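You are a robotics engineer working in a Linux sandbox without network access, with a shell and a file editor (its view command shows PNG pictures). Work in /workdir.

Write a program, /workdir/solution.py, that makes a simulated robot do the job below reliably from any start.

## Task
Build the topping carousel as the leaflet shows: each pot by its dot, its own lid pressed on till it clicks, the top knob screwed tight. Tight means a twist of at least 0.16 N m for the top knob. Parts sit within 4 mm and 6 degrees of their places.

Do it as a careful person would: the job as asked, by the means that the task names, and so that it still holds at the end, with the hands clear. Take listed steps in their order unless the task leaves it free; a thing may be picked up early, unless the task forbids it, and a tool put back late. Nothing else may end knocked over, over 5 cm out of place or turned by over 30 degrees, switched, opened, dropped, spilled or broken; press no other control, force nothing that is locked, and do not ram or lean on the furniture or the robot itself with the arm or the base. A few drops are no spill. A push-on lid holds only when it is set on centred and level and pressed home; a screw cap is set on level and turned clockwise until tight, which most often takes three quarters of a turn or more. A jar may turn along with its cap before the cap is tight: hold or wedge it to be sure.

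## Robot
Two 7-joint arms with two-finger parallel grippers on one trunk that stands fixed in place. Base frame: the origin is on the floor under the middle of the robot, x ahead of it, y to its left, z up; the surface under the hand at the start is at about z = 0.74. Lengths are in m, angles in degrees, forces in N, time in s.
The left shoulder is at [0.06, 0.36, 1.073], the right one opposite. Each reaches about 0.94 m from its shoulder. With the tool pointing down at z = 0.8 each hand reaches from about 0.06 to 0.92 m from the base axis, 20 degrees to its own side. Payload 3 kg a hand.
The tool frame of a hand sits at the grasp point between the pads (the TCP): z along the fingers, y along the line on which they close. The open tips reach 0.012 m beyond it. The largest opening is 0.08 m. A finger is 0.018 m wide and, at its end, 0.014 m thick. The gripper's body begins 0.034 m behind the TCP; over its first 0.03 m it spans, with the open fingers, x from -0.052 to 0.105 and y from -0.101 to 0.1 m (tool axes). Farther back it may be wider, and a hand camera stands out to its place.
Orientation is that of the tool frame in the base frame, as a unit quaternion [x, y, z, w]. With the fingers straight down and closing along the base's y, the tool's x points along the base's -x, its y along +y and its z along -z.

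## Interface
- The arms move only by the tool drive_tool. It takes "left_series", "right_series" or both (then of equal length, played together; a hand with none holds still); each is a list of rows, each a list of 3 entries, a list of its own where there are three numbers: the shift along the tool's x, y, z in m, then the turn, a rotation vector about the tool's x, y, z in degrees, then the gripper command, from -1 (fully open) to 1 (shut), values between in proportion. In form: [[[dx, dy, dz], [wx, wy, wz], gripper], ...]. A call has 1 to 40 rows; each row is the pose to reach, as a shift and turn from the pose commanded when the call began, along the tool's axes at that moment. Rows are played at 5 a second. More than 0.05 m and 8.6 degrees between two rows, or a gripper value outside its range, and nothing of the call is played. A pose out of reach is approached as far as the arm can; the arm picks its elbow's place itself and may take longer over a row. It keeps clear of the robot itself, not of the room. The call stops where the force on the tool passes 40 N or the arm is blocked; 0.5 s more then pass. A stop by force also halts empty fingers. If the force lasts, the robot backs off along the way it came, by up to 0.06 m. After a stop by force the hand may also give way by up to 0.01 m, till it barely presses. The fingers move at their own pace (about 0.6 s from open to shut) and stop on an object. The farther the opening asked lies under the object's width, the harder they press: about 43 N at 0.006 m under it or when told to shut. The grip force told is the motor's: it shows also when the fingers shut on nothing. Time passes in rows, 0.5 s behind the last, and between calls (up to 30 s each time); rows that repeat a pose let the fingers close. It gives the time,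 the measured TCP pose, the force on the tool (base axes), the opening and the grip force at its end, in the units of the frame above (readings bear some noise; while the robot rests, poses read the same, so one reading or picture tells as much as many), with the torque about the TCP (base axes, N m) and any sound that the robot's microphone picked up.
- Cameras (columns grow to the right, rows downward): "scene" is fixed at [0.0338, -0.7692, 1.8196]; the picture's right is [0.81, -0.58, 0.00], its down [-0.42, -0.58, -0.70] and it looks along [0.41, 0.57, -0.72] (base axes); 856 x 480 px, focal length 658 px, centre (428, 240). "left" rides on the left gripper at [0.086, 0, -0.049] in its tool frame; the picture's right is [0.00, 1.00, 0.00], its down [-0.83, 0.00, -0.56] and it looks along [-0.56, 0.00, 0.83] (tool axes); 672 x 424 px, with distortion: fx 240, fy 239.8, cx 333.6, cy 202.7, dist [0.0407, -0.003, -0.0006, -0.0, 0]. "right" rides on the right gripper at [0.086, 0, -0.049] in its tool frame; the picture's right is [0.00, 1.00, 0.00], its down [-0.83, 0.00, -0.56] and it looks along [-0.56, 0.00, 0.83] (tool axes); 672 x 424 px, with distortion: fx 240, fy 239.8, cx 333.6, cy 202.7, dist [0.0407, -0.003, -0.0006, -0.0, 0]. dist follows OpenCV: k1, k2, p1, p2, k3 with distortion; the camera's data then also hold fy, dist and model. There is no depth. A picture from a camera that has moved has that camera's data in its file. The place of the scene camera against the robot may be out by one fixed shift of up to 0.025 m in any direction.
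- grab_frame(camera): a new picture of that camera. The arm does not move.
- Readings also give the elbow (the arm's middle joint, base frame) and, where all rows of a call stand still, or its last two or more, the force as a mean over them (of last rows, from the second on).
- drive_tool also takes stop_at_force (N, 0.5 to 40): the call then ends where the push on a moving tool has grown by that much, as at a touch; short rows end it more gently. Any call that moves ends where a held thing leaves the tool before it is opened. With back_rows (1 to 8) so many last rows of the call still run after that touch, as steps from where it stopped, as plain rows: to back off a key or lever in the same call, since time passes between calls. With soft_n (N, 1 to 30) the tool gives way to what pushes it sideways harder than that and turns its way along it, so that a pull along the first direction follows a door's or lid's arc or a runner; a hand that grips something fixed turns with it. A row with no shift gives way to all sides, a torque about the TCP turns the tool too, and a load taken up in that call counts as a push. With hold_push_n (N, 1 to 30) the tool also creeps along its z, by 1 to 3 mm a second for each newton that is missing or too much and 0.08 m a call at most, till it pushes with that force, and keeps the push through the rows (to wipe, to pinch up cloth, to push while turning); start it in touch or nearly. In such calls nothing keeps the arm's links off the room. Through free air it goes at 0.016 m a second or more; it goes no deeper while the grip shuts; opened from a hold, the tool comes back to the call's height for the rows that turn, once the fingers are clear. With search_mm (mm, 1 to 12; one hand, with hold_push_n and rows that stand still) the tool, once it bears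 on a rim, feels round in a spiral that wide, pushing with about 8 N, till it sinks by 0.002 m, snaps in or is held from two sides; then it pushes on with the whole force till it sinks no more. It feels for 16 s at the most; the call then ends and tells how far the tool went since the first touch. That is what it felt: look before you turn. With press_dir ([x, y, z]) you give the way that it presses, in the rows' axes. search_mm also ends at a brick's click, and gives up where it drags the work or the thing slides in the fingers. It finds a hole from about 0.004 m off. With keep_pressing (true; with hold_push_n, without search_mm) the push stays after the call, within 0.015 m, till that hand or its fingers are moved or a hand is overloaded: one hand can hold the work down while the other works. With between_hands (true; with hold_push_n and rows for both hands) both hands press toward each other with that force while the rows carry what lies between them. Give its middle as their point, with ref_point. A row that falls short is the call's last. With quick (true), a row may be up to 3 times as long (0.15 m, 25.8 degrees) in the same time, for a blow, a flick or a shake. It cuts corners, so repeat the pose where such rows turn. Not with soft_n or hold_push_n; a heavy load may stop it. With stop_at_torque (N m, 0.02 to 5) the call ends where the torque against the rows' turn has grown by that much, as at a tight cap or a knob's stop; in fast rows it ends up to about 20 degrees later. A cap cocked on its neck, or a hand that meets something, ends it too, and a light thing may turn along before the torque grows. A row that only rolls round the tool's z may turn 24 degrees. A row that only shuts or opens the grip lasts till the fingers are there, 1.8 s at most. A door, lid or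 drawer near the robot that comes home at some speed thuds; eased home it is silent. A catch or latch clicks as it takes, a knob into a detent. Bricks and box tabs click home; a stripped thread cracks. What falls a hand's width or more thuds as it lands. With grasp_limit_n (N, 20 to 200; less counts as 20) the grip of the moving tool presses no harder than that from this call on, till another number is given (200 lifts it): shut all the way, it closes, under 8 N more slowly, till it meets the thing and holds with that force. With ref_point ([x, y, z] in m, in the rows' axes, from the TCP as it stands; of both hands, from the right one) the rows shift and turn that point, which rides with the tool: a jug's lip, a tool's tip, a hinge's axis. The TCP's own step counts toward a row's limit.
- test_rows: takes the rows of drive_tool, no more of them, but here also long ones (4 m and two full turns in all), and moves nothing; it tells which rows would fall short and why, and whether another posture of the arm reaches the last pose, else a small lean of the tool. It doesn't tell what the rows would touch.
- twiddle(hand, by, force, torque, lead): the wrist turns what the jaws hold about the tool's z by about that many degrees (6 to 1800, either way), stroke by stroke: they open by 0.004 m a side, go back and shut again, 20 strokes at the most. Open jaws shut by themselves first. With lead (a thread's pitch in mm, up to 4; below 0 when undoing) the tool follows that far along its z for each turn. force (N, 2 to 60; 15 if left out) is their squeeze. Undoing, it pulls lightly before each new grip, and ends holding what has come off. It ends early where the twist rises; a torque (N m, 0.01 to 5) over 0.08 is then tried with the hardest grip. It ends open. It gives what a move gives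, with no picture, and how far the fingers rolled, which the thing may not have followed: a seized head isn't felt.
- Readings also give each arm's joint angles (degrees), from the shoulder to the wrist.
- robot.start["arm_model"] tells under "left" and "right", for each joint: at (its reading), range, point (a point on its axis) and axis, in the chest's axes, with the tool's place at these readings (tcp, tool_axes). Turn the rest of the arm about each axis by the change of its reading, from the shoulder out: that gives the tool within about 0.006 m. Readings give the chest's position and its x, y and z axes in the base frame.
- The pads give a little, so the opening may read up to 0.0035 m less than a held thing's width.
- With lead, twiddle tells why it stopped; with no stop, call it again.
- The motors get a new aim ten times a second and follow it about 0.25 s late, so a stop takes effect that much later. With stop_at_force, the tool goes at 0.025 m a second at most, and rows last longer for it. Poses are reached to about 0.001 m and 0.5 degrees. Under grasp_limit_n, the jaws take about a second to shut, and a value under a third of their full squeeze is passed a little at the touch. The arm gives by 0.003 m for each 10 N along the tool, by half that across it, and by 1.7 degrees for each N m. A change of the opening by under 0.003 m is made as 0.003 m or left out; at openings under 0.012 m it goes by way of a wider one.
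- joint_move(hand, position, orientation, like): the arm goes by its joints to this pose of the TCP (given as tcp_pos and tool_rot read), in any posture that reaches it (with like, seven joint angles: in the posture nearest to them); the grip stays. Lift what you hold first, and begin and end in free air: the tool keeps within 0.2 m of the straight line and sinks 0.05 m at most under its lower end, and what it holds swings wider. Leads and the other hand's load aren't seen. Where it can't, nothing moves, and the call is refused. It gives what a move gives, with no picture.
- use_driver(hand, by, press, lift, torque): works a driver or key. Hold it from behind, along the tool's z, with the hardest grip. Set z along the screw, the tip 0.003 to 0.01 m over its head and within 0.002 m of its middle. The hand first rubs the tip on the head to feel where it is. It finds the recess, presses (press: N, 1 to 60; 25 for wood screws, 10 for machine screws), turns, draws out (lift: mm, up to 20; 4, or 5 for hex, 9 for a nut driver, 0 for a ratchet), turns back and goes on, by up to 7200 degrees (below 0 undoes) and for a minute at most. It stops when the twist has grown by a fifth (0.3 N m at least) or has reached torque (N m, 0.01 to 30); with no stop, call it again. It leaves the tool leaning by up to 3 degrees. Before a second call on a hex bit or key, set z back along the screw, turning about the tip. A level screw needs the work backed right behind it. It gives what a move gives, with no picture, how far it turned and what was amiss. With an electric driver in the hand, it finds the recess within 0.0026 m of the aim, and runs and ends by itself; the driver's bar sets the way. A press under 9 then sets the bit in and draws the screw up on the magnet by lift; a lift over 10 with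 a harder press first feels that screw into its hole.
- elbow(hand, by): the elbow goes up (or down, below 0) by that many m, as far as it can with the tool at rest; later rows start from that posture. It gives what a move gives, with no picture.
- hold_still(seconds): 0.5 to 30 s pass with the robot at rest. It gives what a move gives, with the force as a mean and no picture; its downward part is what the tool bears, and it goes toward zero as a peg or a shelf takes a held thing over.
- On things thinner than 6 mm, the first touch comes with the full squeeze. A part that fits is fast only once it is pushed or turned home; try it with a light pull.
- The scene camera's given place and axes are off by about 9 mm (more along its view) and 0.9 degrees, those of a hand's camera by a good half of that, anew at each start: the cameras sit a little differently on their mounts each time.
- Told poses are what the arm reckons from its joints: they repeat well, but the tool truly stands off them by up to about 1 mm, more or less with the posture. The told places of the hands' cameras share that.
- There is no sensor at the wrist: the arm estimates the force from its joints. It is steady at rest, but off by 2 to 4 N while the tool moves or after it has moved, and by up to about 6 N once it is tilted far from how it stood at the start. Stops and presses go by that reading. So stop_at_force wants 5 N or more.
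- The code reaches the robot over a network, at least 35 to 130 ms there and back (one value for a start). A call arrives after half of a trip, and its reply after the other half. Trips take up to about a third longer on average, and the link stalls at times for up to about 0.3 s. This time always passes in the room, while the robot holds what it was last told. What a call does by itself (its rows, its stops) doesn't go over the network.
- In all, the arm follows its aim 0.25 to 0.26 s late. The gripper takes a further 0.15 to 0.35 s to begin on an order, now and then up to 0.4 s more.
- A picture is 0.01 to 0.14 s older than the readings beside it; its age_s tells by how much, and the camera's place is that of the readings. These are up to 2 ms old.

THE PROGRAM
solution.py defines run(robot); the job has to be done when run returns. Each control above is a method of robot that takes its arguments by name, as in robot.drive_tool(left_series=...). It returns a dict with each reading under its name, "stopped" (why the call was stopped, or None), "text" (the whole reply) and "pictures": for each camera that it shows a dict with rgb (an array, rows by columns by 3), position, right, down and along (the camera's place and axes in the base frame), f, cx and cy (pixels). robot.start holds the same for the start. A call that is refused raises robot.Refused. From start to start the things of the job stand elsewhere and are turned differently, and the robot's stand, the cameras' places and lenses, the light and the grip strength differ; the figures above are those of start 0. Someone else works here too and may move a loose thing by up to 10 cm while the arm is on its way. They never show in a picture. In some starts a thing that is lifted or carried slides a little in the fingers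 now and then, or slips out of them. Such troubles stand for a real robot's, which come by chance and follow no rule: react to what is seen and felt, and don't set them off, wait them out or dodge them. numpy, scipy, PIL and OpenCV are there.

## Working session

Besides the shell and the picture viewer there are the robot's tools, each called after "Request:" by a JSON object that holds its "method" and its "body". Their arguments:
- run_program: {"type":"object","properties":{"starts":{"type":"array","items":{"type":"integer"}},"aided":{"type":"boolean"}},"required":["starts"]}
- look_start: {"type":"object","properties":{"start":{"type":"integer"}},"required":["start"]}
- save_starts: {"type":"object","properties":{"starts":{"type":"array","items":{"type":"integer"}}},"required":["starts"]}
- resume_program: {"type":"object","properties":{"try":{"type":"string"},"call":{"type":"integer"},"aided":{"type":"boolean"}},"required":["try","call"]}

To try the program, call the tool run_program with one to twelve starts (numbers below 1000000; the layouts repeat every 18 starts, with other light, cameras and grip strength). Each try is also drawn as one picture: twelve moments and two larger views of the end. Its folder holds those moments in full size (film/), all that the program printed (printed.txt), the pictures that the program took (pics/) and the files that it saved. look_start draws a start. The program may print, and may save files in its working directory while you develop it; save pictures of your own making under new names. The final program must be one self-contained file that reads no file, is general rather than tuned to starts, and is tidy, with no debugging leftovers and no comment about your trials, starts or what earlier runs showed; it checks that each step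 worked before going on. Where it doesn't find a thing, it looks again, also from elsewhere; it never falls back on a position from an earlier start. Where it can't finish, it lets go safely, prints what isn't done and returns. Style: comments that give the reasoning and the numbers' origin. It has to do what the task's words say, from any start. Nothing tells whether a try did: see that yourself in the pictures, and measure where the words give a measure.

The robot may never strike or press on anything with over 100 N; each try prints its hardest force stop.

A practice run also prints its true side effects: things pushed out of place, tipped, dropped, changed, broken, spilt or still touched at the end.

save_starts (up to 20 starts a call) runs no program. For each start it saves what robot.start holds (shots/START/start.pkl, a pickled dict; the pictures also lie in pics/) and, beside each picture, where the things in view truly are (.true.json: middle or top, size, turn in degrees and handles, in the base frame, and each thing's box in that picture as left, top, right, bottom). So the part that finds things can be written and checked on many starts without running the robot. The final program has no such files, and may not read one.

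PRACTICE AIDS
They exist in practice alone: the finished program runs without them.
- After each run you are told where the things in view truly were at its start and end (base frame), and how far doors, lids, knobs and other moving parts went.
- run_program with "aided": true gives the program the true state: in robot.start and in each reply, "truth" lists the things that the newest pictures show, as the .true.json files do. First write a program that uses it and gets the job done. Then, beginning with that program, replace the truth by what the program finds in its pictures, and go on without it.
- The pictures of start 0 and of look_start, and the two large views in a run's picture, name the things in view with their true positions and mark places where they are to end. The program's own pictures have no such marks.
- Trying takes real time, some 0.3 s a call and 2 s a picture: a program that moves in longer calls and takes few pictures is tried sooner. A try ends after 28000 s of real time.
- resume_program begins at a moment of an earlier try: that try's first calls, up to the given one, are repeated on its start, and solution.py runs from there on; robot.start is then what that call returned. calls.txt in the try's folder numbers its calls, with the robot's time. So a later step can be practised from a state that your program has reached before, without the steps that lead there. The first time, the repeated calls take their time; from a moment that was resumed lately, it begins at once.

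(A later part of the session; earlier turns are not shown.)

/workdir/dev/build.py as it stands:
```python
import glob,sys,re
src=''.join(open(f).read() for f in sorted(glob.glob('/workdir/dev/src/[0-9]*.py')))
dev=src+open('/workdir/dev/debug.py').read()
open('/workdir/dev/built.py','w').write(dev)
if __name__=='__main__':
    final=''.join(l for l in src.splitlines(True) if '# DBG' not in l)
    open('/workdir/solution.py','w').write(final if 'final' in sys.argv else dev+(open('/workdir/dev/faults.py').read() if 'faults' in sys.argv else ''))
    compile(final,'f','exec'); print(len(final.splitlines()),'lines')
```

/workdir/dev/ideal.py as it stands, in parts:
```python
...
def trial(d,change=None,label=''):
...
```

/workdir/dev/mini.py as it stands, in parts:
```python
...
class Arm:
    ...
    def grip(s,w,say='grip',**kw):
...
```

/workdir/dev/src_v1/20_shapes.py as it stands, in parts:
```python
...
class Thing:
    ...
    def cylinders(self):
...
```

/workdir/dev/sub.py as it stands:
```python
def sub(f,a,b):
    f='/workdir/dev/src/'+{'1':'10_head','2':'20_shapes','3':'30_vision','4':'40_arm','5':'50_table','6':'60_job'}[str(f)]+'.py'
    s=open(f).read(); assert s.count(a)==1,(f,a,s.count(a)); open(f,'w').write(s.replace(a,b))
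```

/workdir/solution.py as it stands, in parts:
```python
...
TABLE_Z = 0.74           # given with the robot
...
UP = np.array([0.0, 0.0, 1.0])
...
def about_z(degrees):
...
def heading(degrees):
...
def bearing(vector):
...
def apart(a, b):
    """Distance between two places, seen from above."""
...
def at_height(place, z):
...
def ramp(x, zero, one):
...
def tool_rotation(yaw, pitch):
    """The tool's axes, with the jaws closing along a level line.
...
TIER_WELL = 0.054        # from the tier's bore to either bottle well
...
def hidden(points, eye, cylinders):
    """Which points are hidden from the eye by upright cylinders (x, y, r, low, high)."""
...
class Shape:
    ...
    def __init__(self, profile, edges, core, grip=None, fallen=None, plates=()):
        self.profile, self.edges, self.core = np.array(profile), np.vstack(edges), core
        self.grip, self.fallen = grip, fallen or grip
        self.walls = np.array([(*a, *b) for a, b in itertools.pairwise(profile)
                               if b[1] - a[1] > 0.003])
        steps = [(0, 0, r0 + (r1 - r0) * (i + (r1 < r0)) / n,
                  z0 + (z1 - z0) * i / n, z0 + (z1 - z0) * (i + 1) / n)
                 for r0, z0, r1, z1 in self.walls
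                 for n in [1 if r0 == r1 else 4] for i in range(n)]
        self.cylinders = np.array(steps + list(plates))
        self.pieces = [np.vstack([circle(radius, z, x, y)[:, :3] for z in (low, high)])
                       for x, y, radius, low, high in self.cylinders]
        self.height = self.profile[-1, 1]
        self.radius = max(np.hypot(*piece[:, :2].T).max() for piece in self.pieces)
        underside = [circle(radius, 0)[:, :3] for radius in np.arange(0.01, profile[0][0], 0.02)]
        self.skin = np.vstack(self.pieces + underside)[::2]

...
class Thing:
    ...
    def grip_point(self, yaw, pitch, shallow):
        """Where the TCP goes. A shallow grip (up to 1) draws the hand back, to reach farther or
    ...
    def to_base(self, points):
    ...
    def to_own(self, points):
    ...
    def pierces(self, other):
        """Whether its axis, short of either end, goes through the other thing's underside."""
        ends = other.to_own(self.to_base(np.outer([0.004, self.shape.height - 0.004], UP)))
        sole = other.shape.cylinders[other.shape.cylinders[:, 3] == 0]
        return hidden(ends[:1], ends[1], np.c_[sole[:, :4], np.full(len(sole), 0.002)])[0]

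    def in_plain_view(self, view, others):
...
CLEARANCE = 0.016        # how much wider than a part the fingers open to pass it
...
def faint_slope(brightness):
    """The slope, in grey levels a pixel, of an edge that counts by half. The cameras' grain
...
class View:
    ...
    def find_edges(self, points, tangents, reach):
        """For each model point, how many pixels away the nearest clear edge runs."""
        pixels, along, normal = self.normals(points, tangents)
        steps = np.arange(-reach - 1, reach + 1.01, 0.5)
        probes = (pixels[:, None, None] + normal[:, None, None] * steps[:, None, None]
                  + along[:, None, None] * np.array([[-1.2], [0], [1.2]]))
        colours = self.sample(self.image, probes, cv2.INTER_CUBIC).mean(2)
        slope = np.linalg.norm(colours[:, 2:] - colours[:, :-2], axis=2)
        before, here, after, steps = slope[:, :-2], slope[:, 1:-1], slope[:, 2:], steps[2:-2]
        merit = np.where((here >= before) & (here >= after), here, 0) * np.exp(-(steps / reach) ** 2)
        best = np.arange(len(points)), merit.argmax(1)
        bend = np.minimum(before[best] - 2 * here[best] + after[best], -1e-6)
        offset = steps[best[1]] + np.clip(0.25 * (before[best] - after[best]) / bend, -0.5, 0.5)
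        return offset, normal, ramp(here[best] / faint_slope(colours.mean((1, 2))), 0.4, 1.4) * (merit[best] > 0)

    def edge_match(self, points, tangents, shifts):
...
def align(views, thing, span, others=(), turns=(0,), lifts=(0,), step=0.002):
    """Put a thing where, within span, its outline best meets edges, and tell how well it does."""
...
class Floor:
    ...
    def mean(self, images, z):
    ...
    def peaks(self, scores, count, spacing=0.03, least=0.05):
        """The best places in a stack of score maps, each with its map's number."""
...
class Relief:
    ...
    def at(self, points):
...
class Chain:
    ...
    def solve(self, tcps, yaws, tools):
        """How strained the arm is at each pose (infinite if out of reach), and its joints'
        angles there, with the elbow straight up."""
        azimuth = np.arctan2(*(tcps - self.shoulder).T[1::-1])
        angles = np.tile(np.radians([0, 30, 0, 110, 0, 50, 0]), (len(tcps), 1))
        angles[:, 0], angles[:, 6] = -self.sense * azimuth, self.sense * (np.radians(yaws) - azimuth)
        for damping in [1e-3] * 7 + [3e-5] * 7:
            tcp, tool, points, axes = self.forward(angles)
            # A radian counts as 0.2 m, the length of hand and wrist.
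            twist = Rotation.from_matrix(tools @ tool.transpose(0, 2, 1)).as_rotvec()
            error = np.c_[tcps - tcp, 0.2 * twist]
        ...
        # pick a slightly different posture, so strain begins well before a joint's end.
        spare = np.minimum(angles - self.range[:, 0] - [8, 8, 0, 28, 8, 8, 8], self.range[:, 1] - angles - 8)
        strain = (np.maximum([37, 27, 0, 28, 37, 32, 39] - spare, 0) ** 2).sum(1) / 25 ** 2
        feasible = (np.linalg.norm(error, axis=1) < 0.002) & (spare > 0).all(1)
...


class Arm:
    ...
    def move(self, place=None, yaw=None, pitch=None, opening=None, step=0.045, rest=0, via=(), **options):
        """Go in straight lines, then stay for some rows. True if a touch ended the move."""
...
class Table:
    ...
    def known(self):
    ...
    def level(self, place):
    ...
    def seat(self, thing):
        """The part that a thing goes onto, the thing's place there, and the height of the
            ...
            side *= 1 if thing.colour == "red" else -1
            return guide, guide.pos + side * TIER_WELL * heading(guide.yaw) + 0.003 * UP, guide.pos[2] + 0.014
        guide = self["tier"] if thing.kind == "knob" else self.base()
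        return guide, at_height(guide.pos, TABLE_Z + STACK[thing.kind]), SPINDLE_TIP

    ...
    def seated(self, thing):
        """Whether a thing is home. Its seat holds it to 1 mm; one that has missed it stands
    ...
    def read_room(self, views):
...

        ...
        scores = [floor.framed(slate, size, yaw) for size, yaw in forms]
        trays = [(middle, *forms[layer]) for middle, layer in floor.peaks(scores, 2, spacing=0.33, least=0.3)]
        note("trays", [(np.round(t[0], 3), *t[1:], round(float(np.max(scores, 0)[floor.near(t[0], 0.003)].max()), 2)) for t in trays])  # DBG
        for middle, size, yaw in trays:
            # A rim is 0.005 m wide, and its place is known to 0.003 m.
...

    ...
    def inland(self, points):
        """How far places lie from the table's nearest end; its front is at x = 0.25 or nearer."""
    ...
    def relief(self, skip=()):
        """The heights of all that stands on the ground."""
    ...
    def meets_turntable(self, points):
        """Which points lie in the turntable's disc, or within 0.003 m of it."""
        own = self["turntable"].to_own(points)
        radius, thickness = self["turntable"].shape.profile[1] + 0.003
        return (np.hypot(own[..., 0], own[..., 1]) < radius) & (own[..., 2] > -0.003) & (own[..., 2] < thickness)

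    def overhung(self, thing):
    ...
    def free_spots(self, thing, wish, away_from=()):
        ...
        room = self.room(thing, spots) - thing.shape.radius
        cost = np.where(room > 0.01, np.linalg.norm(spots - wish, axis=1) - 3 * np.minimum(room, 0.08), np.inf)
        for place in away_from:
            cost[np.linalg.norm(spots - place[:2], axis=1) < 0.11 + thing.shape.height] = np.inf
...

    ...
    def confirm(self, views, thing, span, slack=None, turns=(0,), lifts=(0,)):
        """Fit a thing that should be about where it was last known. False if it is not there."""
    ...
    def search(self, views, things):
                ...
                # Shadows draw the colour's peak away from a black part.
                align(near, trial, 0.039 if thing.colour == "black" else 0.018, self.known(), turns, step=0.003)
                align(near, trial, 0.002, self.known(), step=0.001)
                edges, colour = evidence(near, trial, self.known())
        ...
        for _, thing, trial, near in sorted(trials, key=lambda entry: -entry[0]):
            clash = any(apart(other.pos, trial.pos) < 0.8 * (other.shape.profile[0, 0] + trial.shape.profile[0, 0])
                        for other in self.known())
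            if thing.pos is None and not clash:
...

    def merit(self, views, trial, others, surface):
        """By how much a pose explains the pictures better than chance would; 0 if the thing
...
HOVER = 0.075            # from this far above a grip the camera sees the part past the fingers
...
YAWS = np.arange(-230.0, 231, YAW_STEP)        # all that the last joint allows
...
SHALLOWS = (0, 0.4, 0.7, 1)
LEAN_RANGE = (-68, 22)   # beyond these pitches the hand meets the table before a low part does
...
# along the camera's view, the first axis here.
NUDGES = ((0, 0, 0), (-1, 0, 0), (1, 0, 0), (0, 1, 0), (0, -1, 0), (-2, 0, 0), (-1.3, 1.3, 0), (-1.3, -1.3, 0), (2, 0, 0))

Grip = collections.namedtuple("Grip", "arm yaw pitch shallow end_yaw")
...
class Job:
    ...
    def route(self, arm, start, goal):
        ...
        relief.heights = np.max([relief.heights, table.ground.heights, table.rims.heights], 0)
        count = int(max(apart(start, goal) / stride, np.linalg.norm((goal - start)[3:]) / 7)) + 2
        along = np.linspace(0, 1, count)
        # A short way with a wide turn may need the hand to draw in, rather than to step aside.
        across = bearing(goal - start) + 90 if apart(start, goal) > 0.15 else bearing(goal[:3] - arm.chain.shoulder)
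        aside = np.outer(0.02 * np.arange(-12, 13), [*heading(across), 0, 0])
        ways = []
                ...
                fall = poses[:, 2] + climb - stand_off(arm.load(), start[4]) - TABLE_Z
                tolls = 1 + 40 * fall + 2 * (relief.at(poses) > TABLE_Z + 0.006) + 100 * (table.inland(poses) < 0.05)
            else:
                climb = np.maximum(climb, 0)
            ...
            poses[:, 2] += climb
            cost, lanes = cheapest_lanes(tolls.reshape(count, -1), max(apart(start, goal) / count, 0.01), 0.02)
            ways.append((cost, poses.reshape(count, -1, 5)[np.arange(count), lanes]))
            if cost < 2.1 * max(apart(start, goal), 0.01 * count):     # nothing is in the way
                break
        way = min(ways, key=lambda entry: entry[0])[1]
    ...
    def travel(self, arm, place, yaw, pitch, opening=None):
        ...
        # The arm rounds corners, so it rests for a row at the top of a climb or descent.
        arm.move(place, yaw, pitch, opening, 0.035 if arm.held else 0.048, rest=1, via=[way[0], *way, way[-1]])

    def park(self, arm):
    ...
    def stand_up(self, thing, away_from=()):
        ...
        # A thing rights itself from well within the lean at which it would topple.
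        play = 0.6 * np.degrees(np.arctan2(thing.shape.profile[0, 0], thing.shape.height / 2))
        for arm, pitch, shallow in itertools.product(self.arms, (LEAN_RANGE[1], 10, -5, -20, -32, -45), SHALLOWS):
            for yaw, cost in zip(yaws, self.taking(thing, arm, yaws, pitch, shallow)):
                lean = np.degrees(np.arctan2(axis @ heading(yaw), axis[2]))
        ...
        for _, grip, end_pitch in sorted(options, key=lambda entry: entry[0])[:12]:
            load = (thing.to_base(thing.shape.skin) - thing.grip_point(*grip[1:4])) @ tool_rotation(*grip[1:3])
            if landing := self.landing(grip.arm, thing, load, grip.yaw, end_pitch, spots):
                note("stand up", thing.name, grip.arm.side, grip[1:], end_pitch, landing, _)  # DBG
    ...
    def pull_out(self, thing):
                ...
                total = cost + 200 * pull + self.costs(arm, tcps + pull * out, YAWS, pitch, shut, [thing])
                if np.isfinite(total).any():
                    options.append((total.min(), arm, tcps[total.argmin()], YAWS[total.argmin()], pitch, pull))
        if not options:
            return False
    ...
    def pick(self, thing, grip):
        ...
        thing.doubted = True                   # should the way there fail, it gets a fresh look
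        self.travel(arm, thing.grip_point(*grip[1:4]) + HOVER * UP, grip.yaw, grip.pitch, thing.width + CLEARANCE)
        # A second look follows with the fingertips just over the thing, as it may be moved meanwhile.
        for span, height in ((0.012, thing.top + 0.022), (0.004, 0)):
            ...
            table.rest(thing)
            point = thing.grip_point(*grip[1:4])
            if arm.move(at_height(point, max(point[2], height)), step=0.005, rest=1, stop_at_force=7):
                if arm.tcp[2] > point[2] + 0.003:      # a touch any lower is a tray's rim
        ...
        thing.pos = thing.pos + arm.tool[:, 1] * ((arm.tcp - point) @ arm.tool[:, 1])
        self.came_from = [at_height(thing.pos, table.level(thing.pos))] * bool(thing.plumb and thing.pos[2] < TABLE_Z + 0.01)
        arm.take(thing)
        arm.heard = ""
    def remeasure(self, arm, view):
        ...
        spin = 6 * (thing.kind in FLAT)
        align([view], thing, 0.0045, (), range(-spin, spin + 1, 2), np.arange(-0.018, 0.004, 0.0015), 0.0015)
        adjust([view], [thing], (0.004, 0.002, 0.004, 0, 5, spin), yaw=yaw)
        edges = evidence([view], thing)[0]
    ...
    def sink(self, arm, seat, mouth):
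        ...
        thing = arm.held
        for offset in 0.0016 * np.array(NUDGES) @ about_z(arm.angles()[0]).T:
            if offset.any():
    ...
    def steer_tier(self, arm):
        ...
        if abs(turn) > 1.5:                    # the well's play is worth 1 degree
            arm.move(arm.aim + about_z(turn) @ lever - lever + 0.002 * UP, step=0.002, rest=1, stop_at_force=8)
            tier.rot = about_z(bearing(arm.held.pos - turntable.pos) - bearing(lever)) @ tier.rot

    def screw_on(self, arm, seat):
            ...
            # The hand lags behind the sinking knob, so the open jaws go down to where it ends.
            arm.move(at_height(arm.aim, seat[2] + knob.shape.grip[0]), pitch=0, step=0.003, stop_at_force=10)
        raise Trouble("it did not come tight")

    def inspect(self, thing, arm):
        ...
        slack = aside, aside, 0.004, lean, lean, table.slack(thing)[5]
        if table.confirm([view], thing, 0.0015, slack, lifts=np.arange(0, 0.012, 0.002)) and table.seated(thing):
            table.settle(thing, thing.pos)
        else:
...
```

```bash
cd /workdir/dev; cp -r src src_v8; cat > /tmp/e.py <<'E'
import sys,re; sys.path.insert(0,'/workdir/dev')
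from sub import sub
sub(3,'''        return offset, normal, ramp(here[best] / faint_slope(colours.mean((1, 2))), 0.4, 1.4) * (merit[best] > 0)
''','''        strength = here[best] / faint_slope(colours.mean((1, 2)))
        return offset, normal, ramp(strength, 0.4, 1.4) * (merit[best] > 0)
''')
sub(4,'''        spare = np.minimum(angles - self.range[:, 0] - [8, 8, 0, 28, 8, 8, 8], self.range[:, 1] - angles - 8)
''','''        low, high = self.range.T
        spare = np.minimum(angles - low - [8, 8, 0, 28, 8, 8, 8], high - angles - 8)
''')
sub(5,'''            return guide, guide.pos + side * TIER_WELL * heading(guide.yaw) + 0.003 * UP, guide.pos[2] + 0.014
''','''            well = side * TIER_WELL * heading(guide.yaw)
            return guide, guide.pos + well + 0.003 * UP, guide.pos[2] + 0.014
''')
sub(5,'''        trays = [(middle, *forms[layer]) for middle, layer in floor.peaks(scores, 2, spacing=0.33, least=0.3)]
''','''        trays = [(middle, *forms[layer])
                 for middle, layer in floor.peaks(scores, 2, spacing=0.33, least=0.3)]
''')
sub(5,'''        own = self["turntable"].to_own(points)
''','''        x, y, z = np.moveaxis(self["turntable"].to_own(points), -1, 0)
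''')
sub(5,'''        return (np.hypot(own[..., 0], own[..., 1]) < radius) & (own[..., 2] > -0.003) & (own[..., 2] < thickness)
''','''        return (np.hypot(x, y) < radius) & (z > -0.003) & (z < thickness)
''')
sub(5,'''        cost = np.where(room > 0.01, np.linalg.norm(spots - wish, axis=1) - 3 * np.minimum(room, 0.08), np.inf)
''','''        cost = np.linalg.norm(spots - wish, axis=1) - 3 * np.minimum(room, 0.08)
        cost[room <= 0.01] = np.inf
''')
sub(5,'''                align(near, trial, 0.039 if thing.colour == "black" else 0.018, self.known(), turns, step=0.003)
''','''                span = 0.039 if thing.colour == "black" else 0.018
                align(near, trial, span, self.known(), turns, step=0.003)
''')
sub(5,'''            clash = any(apart(other.pos, trial.pos) < 0.8 * (other.shape.profile[0, 0] + trial.shape.profile[0, 0])
''','''            clash = any(apart(other.pos, trial.pos) < 0.8 * (other.shape.sole + trial.shape.sole)
''')
sub(2,'''        self.height = self.profile[-1, 1]
''','''        self.sole, self.height = self.profile[0, 0], self.profile[-1, 1]
''')
sub(2,'''np.arange(0.01, profile[0][0], 0.02)]''','''np.arange(0.01, self.sole, 0.02)]''')
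sub(2,'''        sole = other.shape.cylinders[other.shape.cylinders[:, 3] == 0]
        return hidden(ends[:1], ends[1], np.c_[sole[:, :4], np.full(len(sole), 0.002)])[0]
''','''        lowest = other.shape.cylinders[other.shape.cylinders[:, 3] == 0]
        return hidden(ends[:1], ends[1], np.c_[lowest[:, :4], np.full(len(lowest), 0.002)])[0]
''')
sub(6,'''np.arctan2(thing.shape.profile[0, 0], thing.shape.height / 2)''','''np.arctan2(thing.shape.sole, thing.shape.height / 2)''')
sub(6,'''NUDGES = ((0, 0, 0), (-1, 0, 0), (1, 0, 0), (0, 1, 0), (0, -1, 0), (-2, 0, 0), (-1.3, 1.3, 0), (-1.3, -1.3, 0), (2, 0, 0))
''','''NUDGES = 0.0016 * np.array([(0, 0, 0), (-1, 0, 0), (1, 0, 0), (0, 1, 0), (0, -1, 0),
                            (-2, 0, 0), (-1.3, 1.3, 0), (-1.3, -1.3, 0), (2, 0, 0)])
''')
sub(6,'''in 0.0016 * np.array(NUDGES) @ about_z''','''in NUDGES @ about_z''')
sub(6,'''        across = bearing(goal - start) + 90 if apart(start, goal) > 0.15 else bearing(goal[:3] - arm.chain.shoulder)
''','''        across = bearing(goal - start) + 90 if length > 0.15 else bearing(goal[:3] - arm.chain.shoulder)
''')
sub(6,'''        count = int(max(apart(start, goal) / stride, np.linalg.norm((goal - start)[3:]) / 7)) + 2
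''','''        length = apart(start, goal)
        count = int(max(length / stride, np.linalg.norm((goal - start)[3:]) / 7)) + 2
''')
sub(6,'''                tolls = 1 + 40 * fall + 2 * (relief.at(poses) > TABLE_Z + 0.006) + 100 * (table.inland(poses) < 0.05)
''','''                over_things, at_brink = relief.at(poses) > TABLE_Z + 0.006, table.inland(poses) < 0.05
                tolls = 1 + 40 * fall + 2 * over_things + 100 * at_brink
''')
sub(6,'''max(apart(start, goal) / count, 0.01), 0.02)
''','''max(length / count, 0.01), 0.02)
''')
sub(6,'''            if cost < 2.1 * max(apart(start, goal), 0.01 * count):     # nothing is in the way
''','''            if cost < 2.1 * max(length, 0.01 * count):     # nothing is in the way
''')
sub(6,'''        arm.move(place, yaw, pitch, opening, 0.035 if arm.held else 0.048, rest=1, via=[way[0], *way, way[-1]])
''','''        arm.move(place, yaw, pitch, opening, step=0.035 if arm.held else 0.048, rest=1,
                 via=[way[0], *way, way[-1]])
''')
sub(6,'''        for arm, pitch, shallow in itertools.product(self.arms, (LEAN_RANGE[1], 10, -5, -20, -32, -45), SHALLOWS):
''','''        pitches = LEAN_RANGE[1], 10, -5, -20, -32, -45
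        for arm, pitch, shallow in itertools.product(self.arms, pitches, SHALLOWS):
''')
sub(6,'''            load = (thing.to_base(thing.shape.skin) - thing.grip_point(*grip[1:4])) @ tool_rotation(*grip[1:3])
''','''            tcp = thing.grip_point(grip.yaw, grip.pitch, grip.shallow)
            load = (thing.to_base(thing.shape.skin) - tcp) @ tool_rotation(grip.yaw, grip.pitch)
''')
sub(6,'''                if np.isfinite(total).any():
                    options.append((total.min(), arm, tcps[total.argmin()], YAWS[total.argmin()], pitch, pull))
''','''                best = total.argmin()
                if np.isfinite(total[best]):
                    options.append((total[best], arm, tcps[best], YAWS[best], pitch, pull))
''')
sub(6,'''        self.travel(arm, thing.grip_point(*grip[1:4]) + HOVER * UP, grip.yaw, grip.pitch, thing.width + CLEARANCE)
''','''        point = thing.grip_point(grip.yaw, grip.pitch, grip.shallow)
        self.travel(arm, point + HOVER * UP, grip.yaw, grip.pitch, thing.width + CLEARANCE)
''')
sub(6,'''            point = thing.grip_point(*grip[1:4])
''','''            point = thing.grip_point(grip.yaw, grip.pitch, grip.shallow)
''')
sub(6,'''        self.came_from = [at_height(thing.pos, table.level(thing.pos))] * bool(thing.plumb and thing.pos[2] < TABLE_Z + 0.01)
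''','''        stood = thing.plumb and thing.pos[2] < TABLE_Z + 0.01
        self.came_from = [at_height(thing.pos, table.level(thing.pos))] if stood else []
''')
sub(6,'''        align([view], thing, 0.0045, (), range(-spin, spin + 1, 2), np.arange(-0.018, 0.004, 0.0015), 0.0015)
''','''        align([view], thing, 0.0045, turns=range(-spin, spin + 1, 2),
              lifts=np.arange(-0.018, 0.004, 0.0015), step=0.0015)
''')
sub(6,'''            arm.move(arm.aim + about_z(turn) @ lever - lever + 0.002 * UP, step=0.002, rest=1, stop_at_force=8)
''','''            swing = about_z(turn) @ lever - lever
            arm.move(arm.aim + swing + 0.002 * UP, step=0.002, rest=1, stop_at_force=8)
''')
sub(6,'''            arm.move(at_height(arm.aim, seat[2] + knob.shape.grip[0]), pitch=0, step=0.003, stop_at_force=10)
''','''            home = at_height(arm.aim, seat[2] + knob.shape.grip[0])
            arm.move(home, pitch=0, step=0.003, stop_at_force=10)
''')
sub(6,'''        if table.confirm([view], thing, 0.0015, slack, lifts=np.arange(0, 0.012, 0.002)) and table.seated(thing):
''','''        seen = table.confirm([view], thing, 0.0015, slack, lifts=np.arange(0, 0.012, 0.002))
        if seen and table.seated(thing):
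''')
E
python3 /tmp/e.py; python3 build.py; awk 'length>108 && !/# DBG/ {print substr(FILENAME,5,1)":"$0}' src/*.py; python3 -m pyflakes ../solution.py 2>&1 | head
```

```text
2093 lines
python3.13: No module named pyflakes
```

Request:
{"method": "run_program", "body": {"starts": [73,75,76,77,78,79], "aided": true}}

```text
start 73: the program ran to its end; ended at 1046 s after 370 calls; force stops 0; side effects: none; picture: runs/044_start73/film.png
truly, at the start (base frame, m): marble foot middle [0.68, 0.301, 0.829], turned -93.0 degrees; bearing ring middle [0.658, 0.8, 0.746], turned 101.0 degrees; turntable middle [0.656, 0.558, 0.764], turned -90.0 degrees; salsa pot middle [0.653, 0.006, 0.765], turned -90.0 degrees; sour cream pot middle [0.735, 0.088, 0.765], turned -90.0 degrees; guacamole pot middle [0.571, 0.088, 0.765], turned -90.0 degrees; cheese dip pot middle [0.735, 0.006, 0.765], turned -90.0 degrees; pickled onion pot middle [0.642, 0.089, 0.765], turned -168.0 degrees; sweet corn pot middle [0.571, 0.006, 0.765], turned -90.0 degrees; spacer column middle [0.842, 0.797, 0.77], turned 137.0 degrees; bottle tier middle [0.823, 0.54, 0.759], turned -90.0 degrees; red sauce bottle middle [0.805, 0.065, 0.789], turned 134.0 degrees; green sauce bottle middle [0.619, -0.255, 0.785], turned 40.0 degrees; red lid middle [0.571, -0.158, 0.751], turned -90.0 degrees; white lid middle [0.653, -0.076, 0.751], turned -90.0 degrees; green lid middle [0.794, -0.251, 0.747], turned 154.0 degrees
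truly, at the end (base frame, m): turntable middle [0.68, 0.301, 0.796], turned -88.0 degrees; sour cream pot middle [0.757, 0.261, 0.802], turned -24.0 degrees; guacamole pot middle [0.754, 0.347, 0.802], turned -92.0 degrees; pickled onion pot middle [0.604, 0.342, 0.802], turned -165.0 degrees; sweet corn pot middle [0.605, 0.256, 0.802], turned -89.0 degrees; bottle tier middle [0.68, 0.301, 0.89], turned -87.0 degrees; red sauce bottle middle [0.677, 0.357, 0.925], turned 44.0 degrees; green sauce bottle middle [0.683, 0.246, 0.925], turned 101.0 degrees; red lid middle [0.682, 0.215, 0.82], turned -61.0 degrees; white lid middle [0.757, 0.261, 0.82], turned -90.0 degrees; green lid middle [0.754, 0.347, 0.82], turned 154.0 degrees; orange lid middle [0.678, 0.387, 0.82], turned 1.0 degrees; purple lid middle [0.604, 0.342, 0.82], turned -94.0 degrees; yellow lid middle [0.605, 0.256, 0.82], turned -4.0 degrees; top knob middle [0.68, 0.301, 0.921], turned 101.0 degrees
The carousel is built.

start 75: the program ran to its end; ended at 998 s after 338 calls; force stops 0; side effects: none; picture: runs/044_start75/film.png
truly, at the start (base frame, m): marble foot middle [0.622, 0.14, 0.829], turned -159.0 degrees; bearing ring middle [0.546, 0.661, 0.746], turned -24.0 degrees; turntable middle [0.606, 0.408, 0.764], turned -90.0 degrees; salsa pot middle [0.603, -0.144, 0.765], turned -90.0 degrees; sour cream pot middle [0.685, -0.047, 0.765], turned -27.0 degrees; guacamole pot middle [0.405, -0.108, 0.761], turned 116.0 degrees; cheese dip pot middle [0.685, -0.144, 0.765], turned -90.0 degrees; pickled onion pot middle [0.595, -0.053, 0.765], turned -107.0 degrees; sweet corn pot middle [0.521, -0.144, 0.765], turned -90.0 degrees; bottle tier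 middle [0.773, 0.39, 0.759], turned -90.0 degrees; red sauce bottle middle [0.779, -0.328, 0.789], turned -128.0 degrees; green sauce bottle middle [0.89, 0.042, 0.785], turned -79.0 degrees; red lid middle [0.521, -0.308, 0.751], turned -90.0 degrees; white lid middle [0.603, -0.226, 0.751], turned -90.0 degrees; green lid middle [0.685, -0.308, 0.751], turned -90.0 degrees; orange lid middle [0.521, -0.226, 0.751], turned -90.0 degrees
truly, at the end (base frame, m): turntable middle [0.622, 0.141, 0.796], turned -90.0 degrees; salsa pot middle [0.622, 0.055, 0.802], turned -91.0 degrees; cheese dip pot middle [0.622, 0.227, 0.802], turned -130.0 degrees; spacer column middle [0.623, 0.14, 0.846], turned 86.0 degrees; bottle tier middle [0.623, 0.14, 0.89], turned -89.0 degrees; red sauce bottle middle [0.621, 0.194, 0.925], turned -128.0 degrees; green sauce bottle middle [0.623, 0.085, 0.925], turned -49.0 degrees; red lid middle [0.622, 0.055, 0.82], turned -160.0 degrees; white lid middle [0.697, 0.098, 0.82], turned -88.0 degrees; green lid middle [0.696, 0.184, 0.82], turned -17.0 degrees; orange lid middle [0.622, 0.227, 0.82], turned -48.0 degrees; purple lid middle [0.548, 0.184, 0.82], turned -87.0 degrees; yellow lid middle [0.548, 0.098, 0.82], turned -97.0 degrees; top knob middle [0.622, 0.14, 0.921], turned -39.0 degrees
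The carousel is built.

start 76: the program ran to its end; ended at 963 s after 336 calls; force stops 0; side effects: none; picture: runs/044_start76/film.png
truly, at the start (base frame, m): marble foot middle [0.632, -0.001, 0.829], turned -91.0 degrees; bearing ring middle [0.571, 0.583, 0.746], turned -179.0 degrees; turntable middle [0.594, 0.288, 0.764], turned -87.0 degrees; salsa pot middle [0.603, -0.244, 0.765], turned -90.0 degrees; sour cream pot middle [0.71, -0.168, 0.765], turned -86.0 degrees; guacamole pot middle [0.521, -0.162, 0.765], turned -90.0 degrees; cheese dip pot middle [0.685, -0.244, 0.765], turned -90.0 degrees; pickled onion pot middle [0.603, -0.162, 0.765], turned -90.0 degrees; sweet corn pot middle [0.438, -0.185, 0.761], turned -77.0 degrees; spacer column middle [0.707, 0.597, 0.77], turned -87.0 degrees; bottle tier middle [0.762, 0.279, 0.759], turned -87.0 degrees; red sauce bottle middle [0.926, -0.226, 0.785], turned 46.0 degrees; green sauce bottle middle [0.916, -0.147, 0.785], turned 89.0 degrees; red lid middle [0.539, -0.514, 0.747], turned -56.0 degrees; white lid middle [0.603, -0.326, 0.751], turned -90.0 degrees; green lid middle [0.658, -0.507, 0.747], turned 161.0 degrees
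truly, at the end (base frame, m): marble foot middle [0.632, -0.001, 0.829], turned -91.0 degrees; turntable middle [0.632, 0.0, 0.796], turned -88.0 degrees; salsa pot middle [0.635, -0.088, 0.802], turned -81.0 degrees; sour cream pot middle [0.708, -0.04, 0.802], turned -87.0 degrees; guacamole pot middle [0.704, 0.046, 0.802], turned -20.0 degrees; sweet corn pot middle [0.559, -0.046, 0.802], turned -68.0 degrees; bottle tier middle [0.631, -0.001, 0.89], turned -87.0 degrees; red sauce bottle middle [0.629, 0.053, 0.925], turned 26.0 degrees; green sauce bottle middle [0.634, -0.056, 0.925], turned 159.0 degrees; red lid middle [0.635, -0.088, 0.82], turned -56.0 degrees; white lid middle [0.708, -0.04, 0.82], turned -87.0 degrees; green lid middle [0.704, 0.046, 0.82], turned -166.0 degrees; orange lid middle [0.628, 0.086, 0.82], turned -77.0 degrees; purple lid middle [0.555, 0.039, 0.82], turned -89.0 degrees; yellow lid middle [0.559, -0.046, 0.82], turned -18.0 degrees; top knob middle [0.632, -0.001, 0.921], turned -87.0 degrees
turntable: it slipped out of the fingers
The carousel is built.

start 77: the program ran to its end; ended at 961 s after 343 calls; force stops 0; side effects: none; picture: runs/044_start77/film.png
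truly, at the start (base frame, m): marble foot middle [0.613, 0.324, 0.829], turned 160.0 degrees; bearing ring middle [0.715, 0.874, 0.746], turned 90.0 degrees; turntable middle [0.606, 0.608, 0.764], turned -90.0 degrees; salsa pot middle [0.603, 0.056, 0.765], turned -90.0 degrees; sour cream pot middle [0.704, 0.128, 0.765], turned 105.0 degrees; guacamole pot middle [0.411, 0.139, 0.761], turned -154.0 degrees; cheese dip pot middle [0.685, 0.056, 0.765], turned -90.0 degrees; pickled onion pot middle [0.59, 0.153, 0.765], turned -67.0 degrees; sweet corn pot middle [0.521, 0.056, 0.765], turned -90.0 degrees; spacer column middle [0.536, 0.847, 0.77], turned -41.0 degrees; bottle tier middle [0.773, 0.59, 0.759], turned -90.0 degrees; red sauce bottle middle [0.78, 0.228, 0.785], turned 65.0 degrees; green sauce bottle middle [0.867, 0.039, 0.785], turned 170.0 degrees; red lid middle [0.554, -0.224, 0.747], turned -92.0 degrees; white lid middle [0.603, -0.026, 0.751], turned -90.0 degrees; green lid middle [0.685, -0.108, 0.751], turned -90.0 degrees
truly, at the end (base frame, m): turntable middle [0.613, 0.324, 0.796], turned -93.0 degrees; sour cream pot middle [0.685, 0.278, 0.802], turned 103.0 degrees; guacamole pot middle [0.69, 0.364, 0.802], turned -156.0 degrees; pickled onion pot middle [0.541, 0.371, 0.802], turned -9.0 degrees; sweet corn pot middle [0.537, 0.285, 0.802], turned -94.0 degrees; bottle tier middle [0.613, 0.324, 0.89], turned -94.0 degrees; red sauce bottle middle [0.617, 0.379, 0.925], turned 64.0 degrees; green sauce bottle middle [0.609, 0.27, 0.925], turned -149.0 degrees; red lid middle [0.609, 0.238, 0.82], turned -51.0 degrees; white lid middle [0.685, 0.278, 0.82], turned -89.0 degrees; green lid middle [0.69, 0.364, 0.82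], turned -130.0 degrees; orange lid middle [0.617, 0.41, 0.82], turned -41.0 degrees; purple lid middle [0.541, 0.371, 0.82], turned -88.0 degrees; yellow lid middle [0.537, 0.285, 0.82], turned -101.0 degrees; top knob middle [0.613, 0.324, 0.921], turned 88.0 degrees
The carousel is built.

start 78: the program ran to its end; ended at 1048 s after 379 calls; force stops 0; side effects: none; picture: runs/044_start78/film.png
truly, at the start (base frame, m): marble foot middle [0.668, 0.275, 0.829], turned 17.0 degrees; bearing ring middle [0.814, 0.694, 0.75], turned -92.0 degrees; turntable middle [0.649, 0.56, 0.764], turned -92.0 degrees; salsa pot middle [0.653, 0.006, 0.765], turned -90.0 degrees; sour cream pot middle [0.778, 0.1, 0.765], turned 150.0 degrees; guacamole pot middle [0.571, 0.088, 0.765], turned -90.0 degrees; cheese dip pot middle [0.735, 0.006, 0.765], turned -90.0 degrees; pickled onion pot middle [0.653, 0.088, 0.765], turned -90.0 degrees; sweet corn pot middle [0.571, 0.006, 0.765], turned -90.0 degrees; spacer column middle [0.605, 0.83, 0.77], turned -86.0 degrees; bottle tier middle [0.815, 0.536, 0.759], turned -92.0 degrees; red sauce bottle middle [0.631, -0.139, 0.789], turned -178.0 degrees; green sauce bottle middle [0.871, 0.212, 0.785], turned -59.0 degrees; red lid middle [0.571, -0.158, 0.751], turned -90.0 degrees; white lid middle [0.653, -0.076, 0.751], turned -90.0 degrees; green lid middle [0.814, -0.161, 0.751], turned 98.0 degrees
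truly, at the end (base frame, m): turntable middle [0.668, 0.276, 0.796], turned -98.0 degrees; salsa pot middle [0.656, 0.19, 0.802], turned -85.0 degrees; sour cream pot middle [0.736, 0.222, 0.802], turned 144.0 degrees; guacamole pot middle [0.749, 0.308, 0.802], turned -96.0 degrees; cheese dip pot middle [0.68, 0.361, 0.802], turned -64.0 degrees; pickled onion pot middle [0.6, 0.33, 0.802], turned -83.0 degrees; sweet corn pot middle [0.588, 0.244, 0.802], turned -96.0 degrees; spacer column middle [0.668, 0.276, 0.846], turned -86.0 degrees; bottle tier middle [0.668, 0.275, 0.89], turned -99.0 degrees; red sauce bottle middle [0.675, 0.329, 0.925], turned -178.0 degrees; green sauce bottle middle [0.66, 0.222, 0.925], turned -50.0 degrees; red lid middle [0.656, 0.19, 0.82], turned -140.0 degrees; white lid middle [0.736, 0.222, 0.82], turned -129.0 degrees; green lid middle [0.749, 0.308, 0.82], turned -142.0 degrees; orange lid middle [0.68, 0.361, 0.82], turned -160.0 degrees; purple lid middle [0.6, 0.33, 0.82], turned 168.0 degrees
The carousel is built.

start 79: the program ran to its end; ended at 1048 s after 363 calls; force stops 0; side effects: none; picture: runs/044_start79/film.png
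truly, at the start (base frame, m): marble foot middle [0.599, 0.333, 0.829], turned 15.0 degrees; bearing ring middle [0.563, 0.881, 0.746], turned -6.0 degrees; turntable middle [0.606, 0.608, 0.764], turned -90.0 degrees; salsa pot middle [0.597, 0.061, 0.765], turned -91.0 degrees; sour cream pot middle [0.68, 0.142, 0.765], turned -91.0 degrees; guacamole pot middle [0.5, 0.155, 0.765], turned -76.0 degrees; cheese dip pot middle [0.679, 0.06, 0.765], turned -91.0 degrees; pickled onion pot middle [0.598, 0.143, 0.765], turned -91.0 degrees; sweet corn pot middle [0.515, 0.062, 0.765], turned -91.0 degrees; spacer column middle [0.369, 0.796, 0.77], turned -62.0 degrees; bottle tier middle [0.773, 0.59, 0.759], turned -90.0 degrees; red sauce bottle middle [0.776, 0.121, 0.789], turned 117.0 degrees; green sauce bottle middle [0.776, 0.229, 0.785], turned 135.0 degrees; red lid middle [0.513, -0.102, 0.751], turned -91.0 degrees; white lid middle [0.596, -0.021, 0.751], turned -91.0 degrees; green lid middle [0.763, -0.186, 0.747], turned 154.0 degrees
truly, at the end (base frame, m): turntable middle [0.599, 0.333, 0.796], turned -92.0 degrees; sour cream pot middle [0.671, 0.287, 0.802], turned -153.0 degrees; guacamole pot middle [0.675, 0.374, 0.802], turned -77.0 degrees; pickled onion pot middle [0.526, 0.379, 0.802], turned -92.0 degrees; sweet corn pot middle [0.523, 0.293, 0.802], turned -94.0 degrees; bottle tier middle [0.598, 0.333, 0.89], turned -91.0 degrees; red sauce bottle middle [0.599, 0.387, 0.925], turned 117.0 degrees; green sauce bottle middle [0.598, 0.278, 0.925], turned 136.0 degrees; red lid middle [0.596, 0.246, 0.82], turned -91.0 degrees; white lid middle [0.671, 0.287, 0.82], turned -89.0 degrees; green lid middle [0.675, 0.374, 0.82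], turned 156.0 degrees; orange lid middle [0.602, 0.419, 0.82], turned -50.0 degrees; purple lid middle [0.526, 0.379, 0.82], turned -91.0 degrees; yellow lid middle [0.523, 0.293, 0.82], turned 168.0 degrees; top knob middle [0.599, 0.333, 0.921], turned 179.0 degrees
The carousel is built.
```

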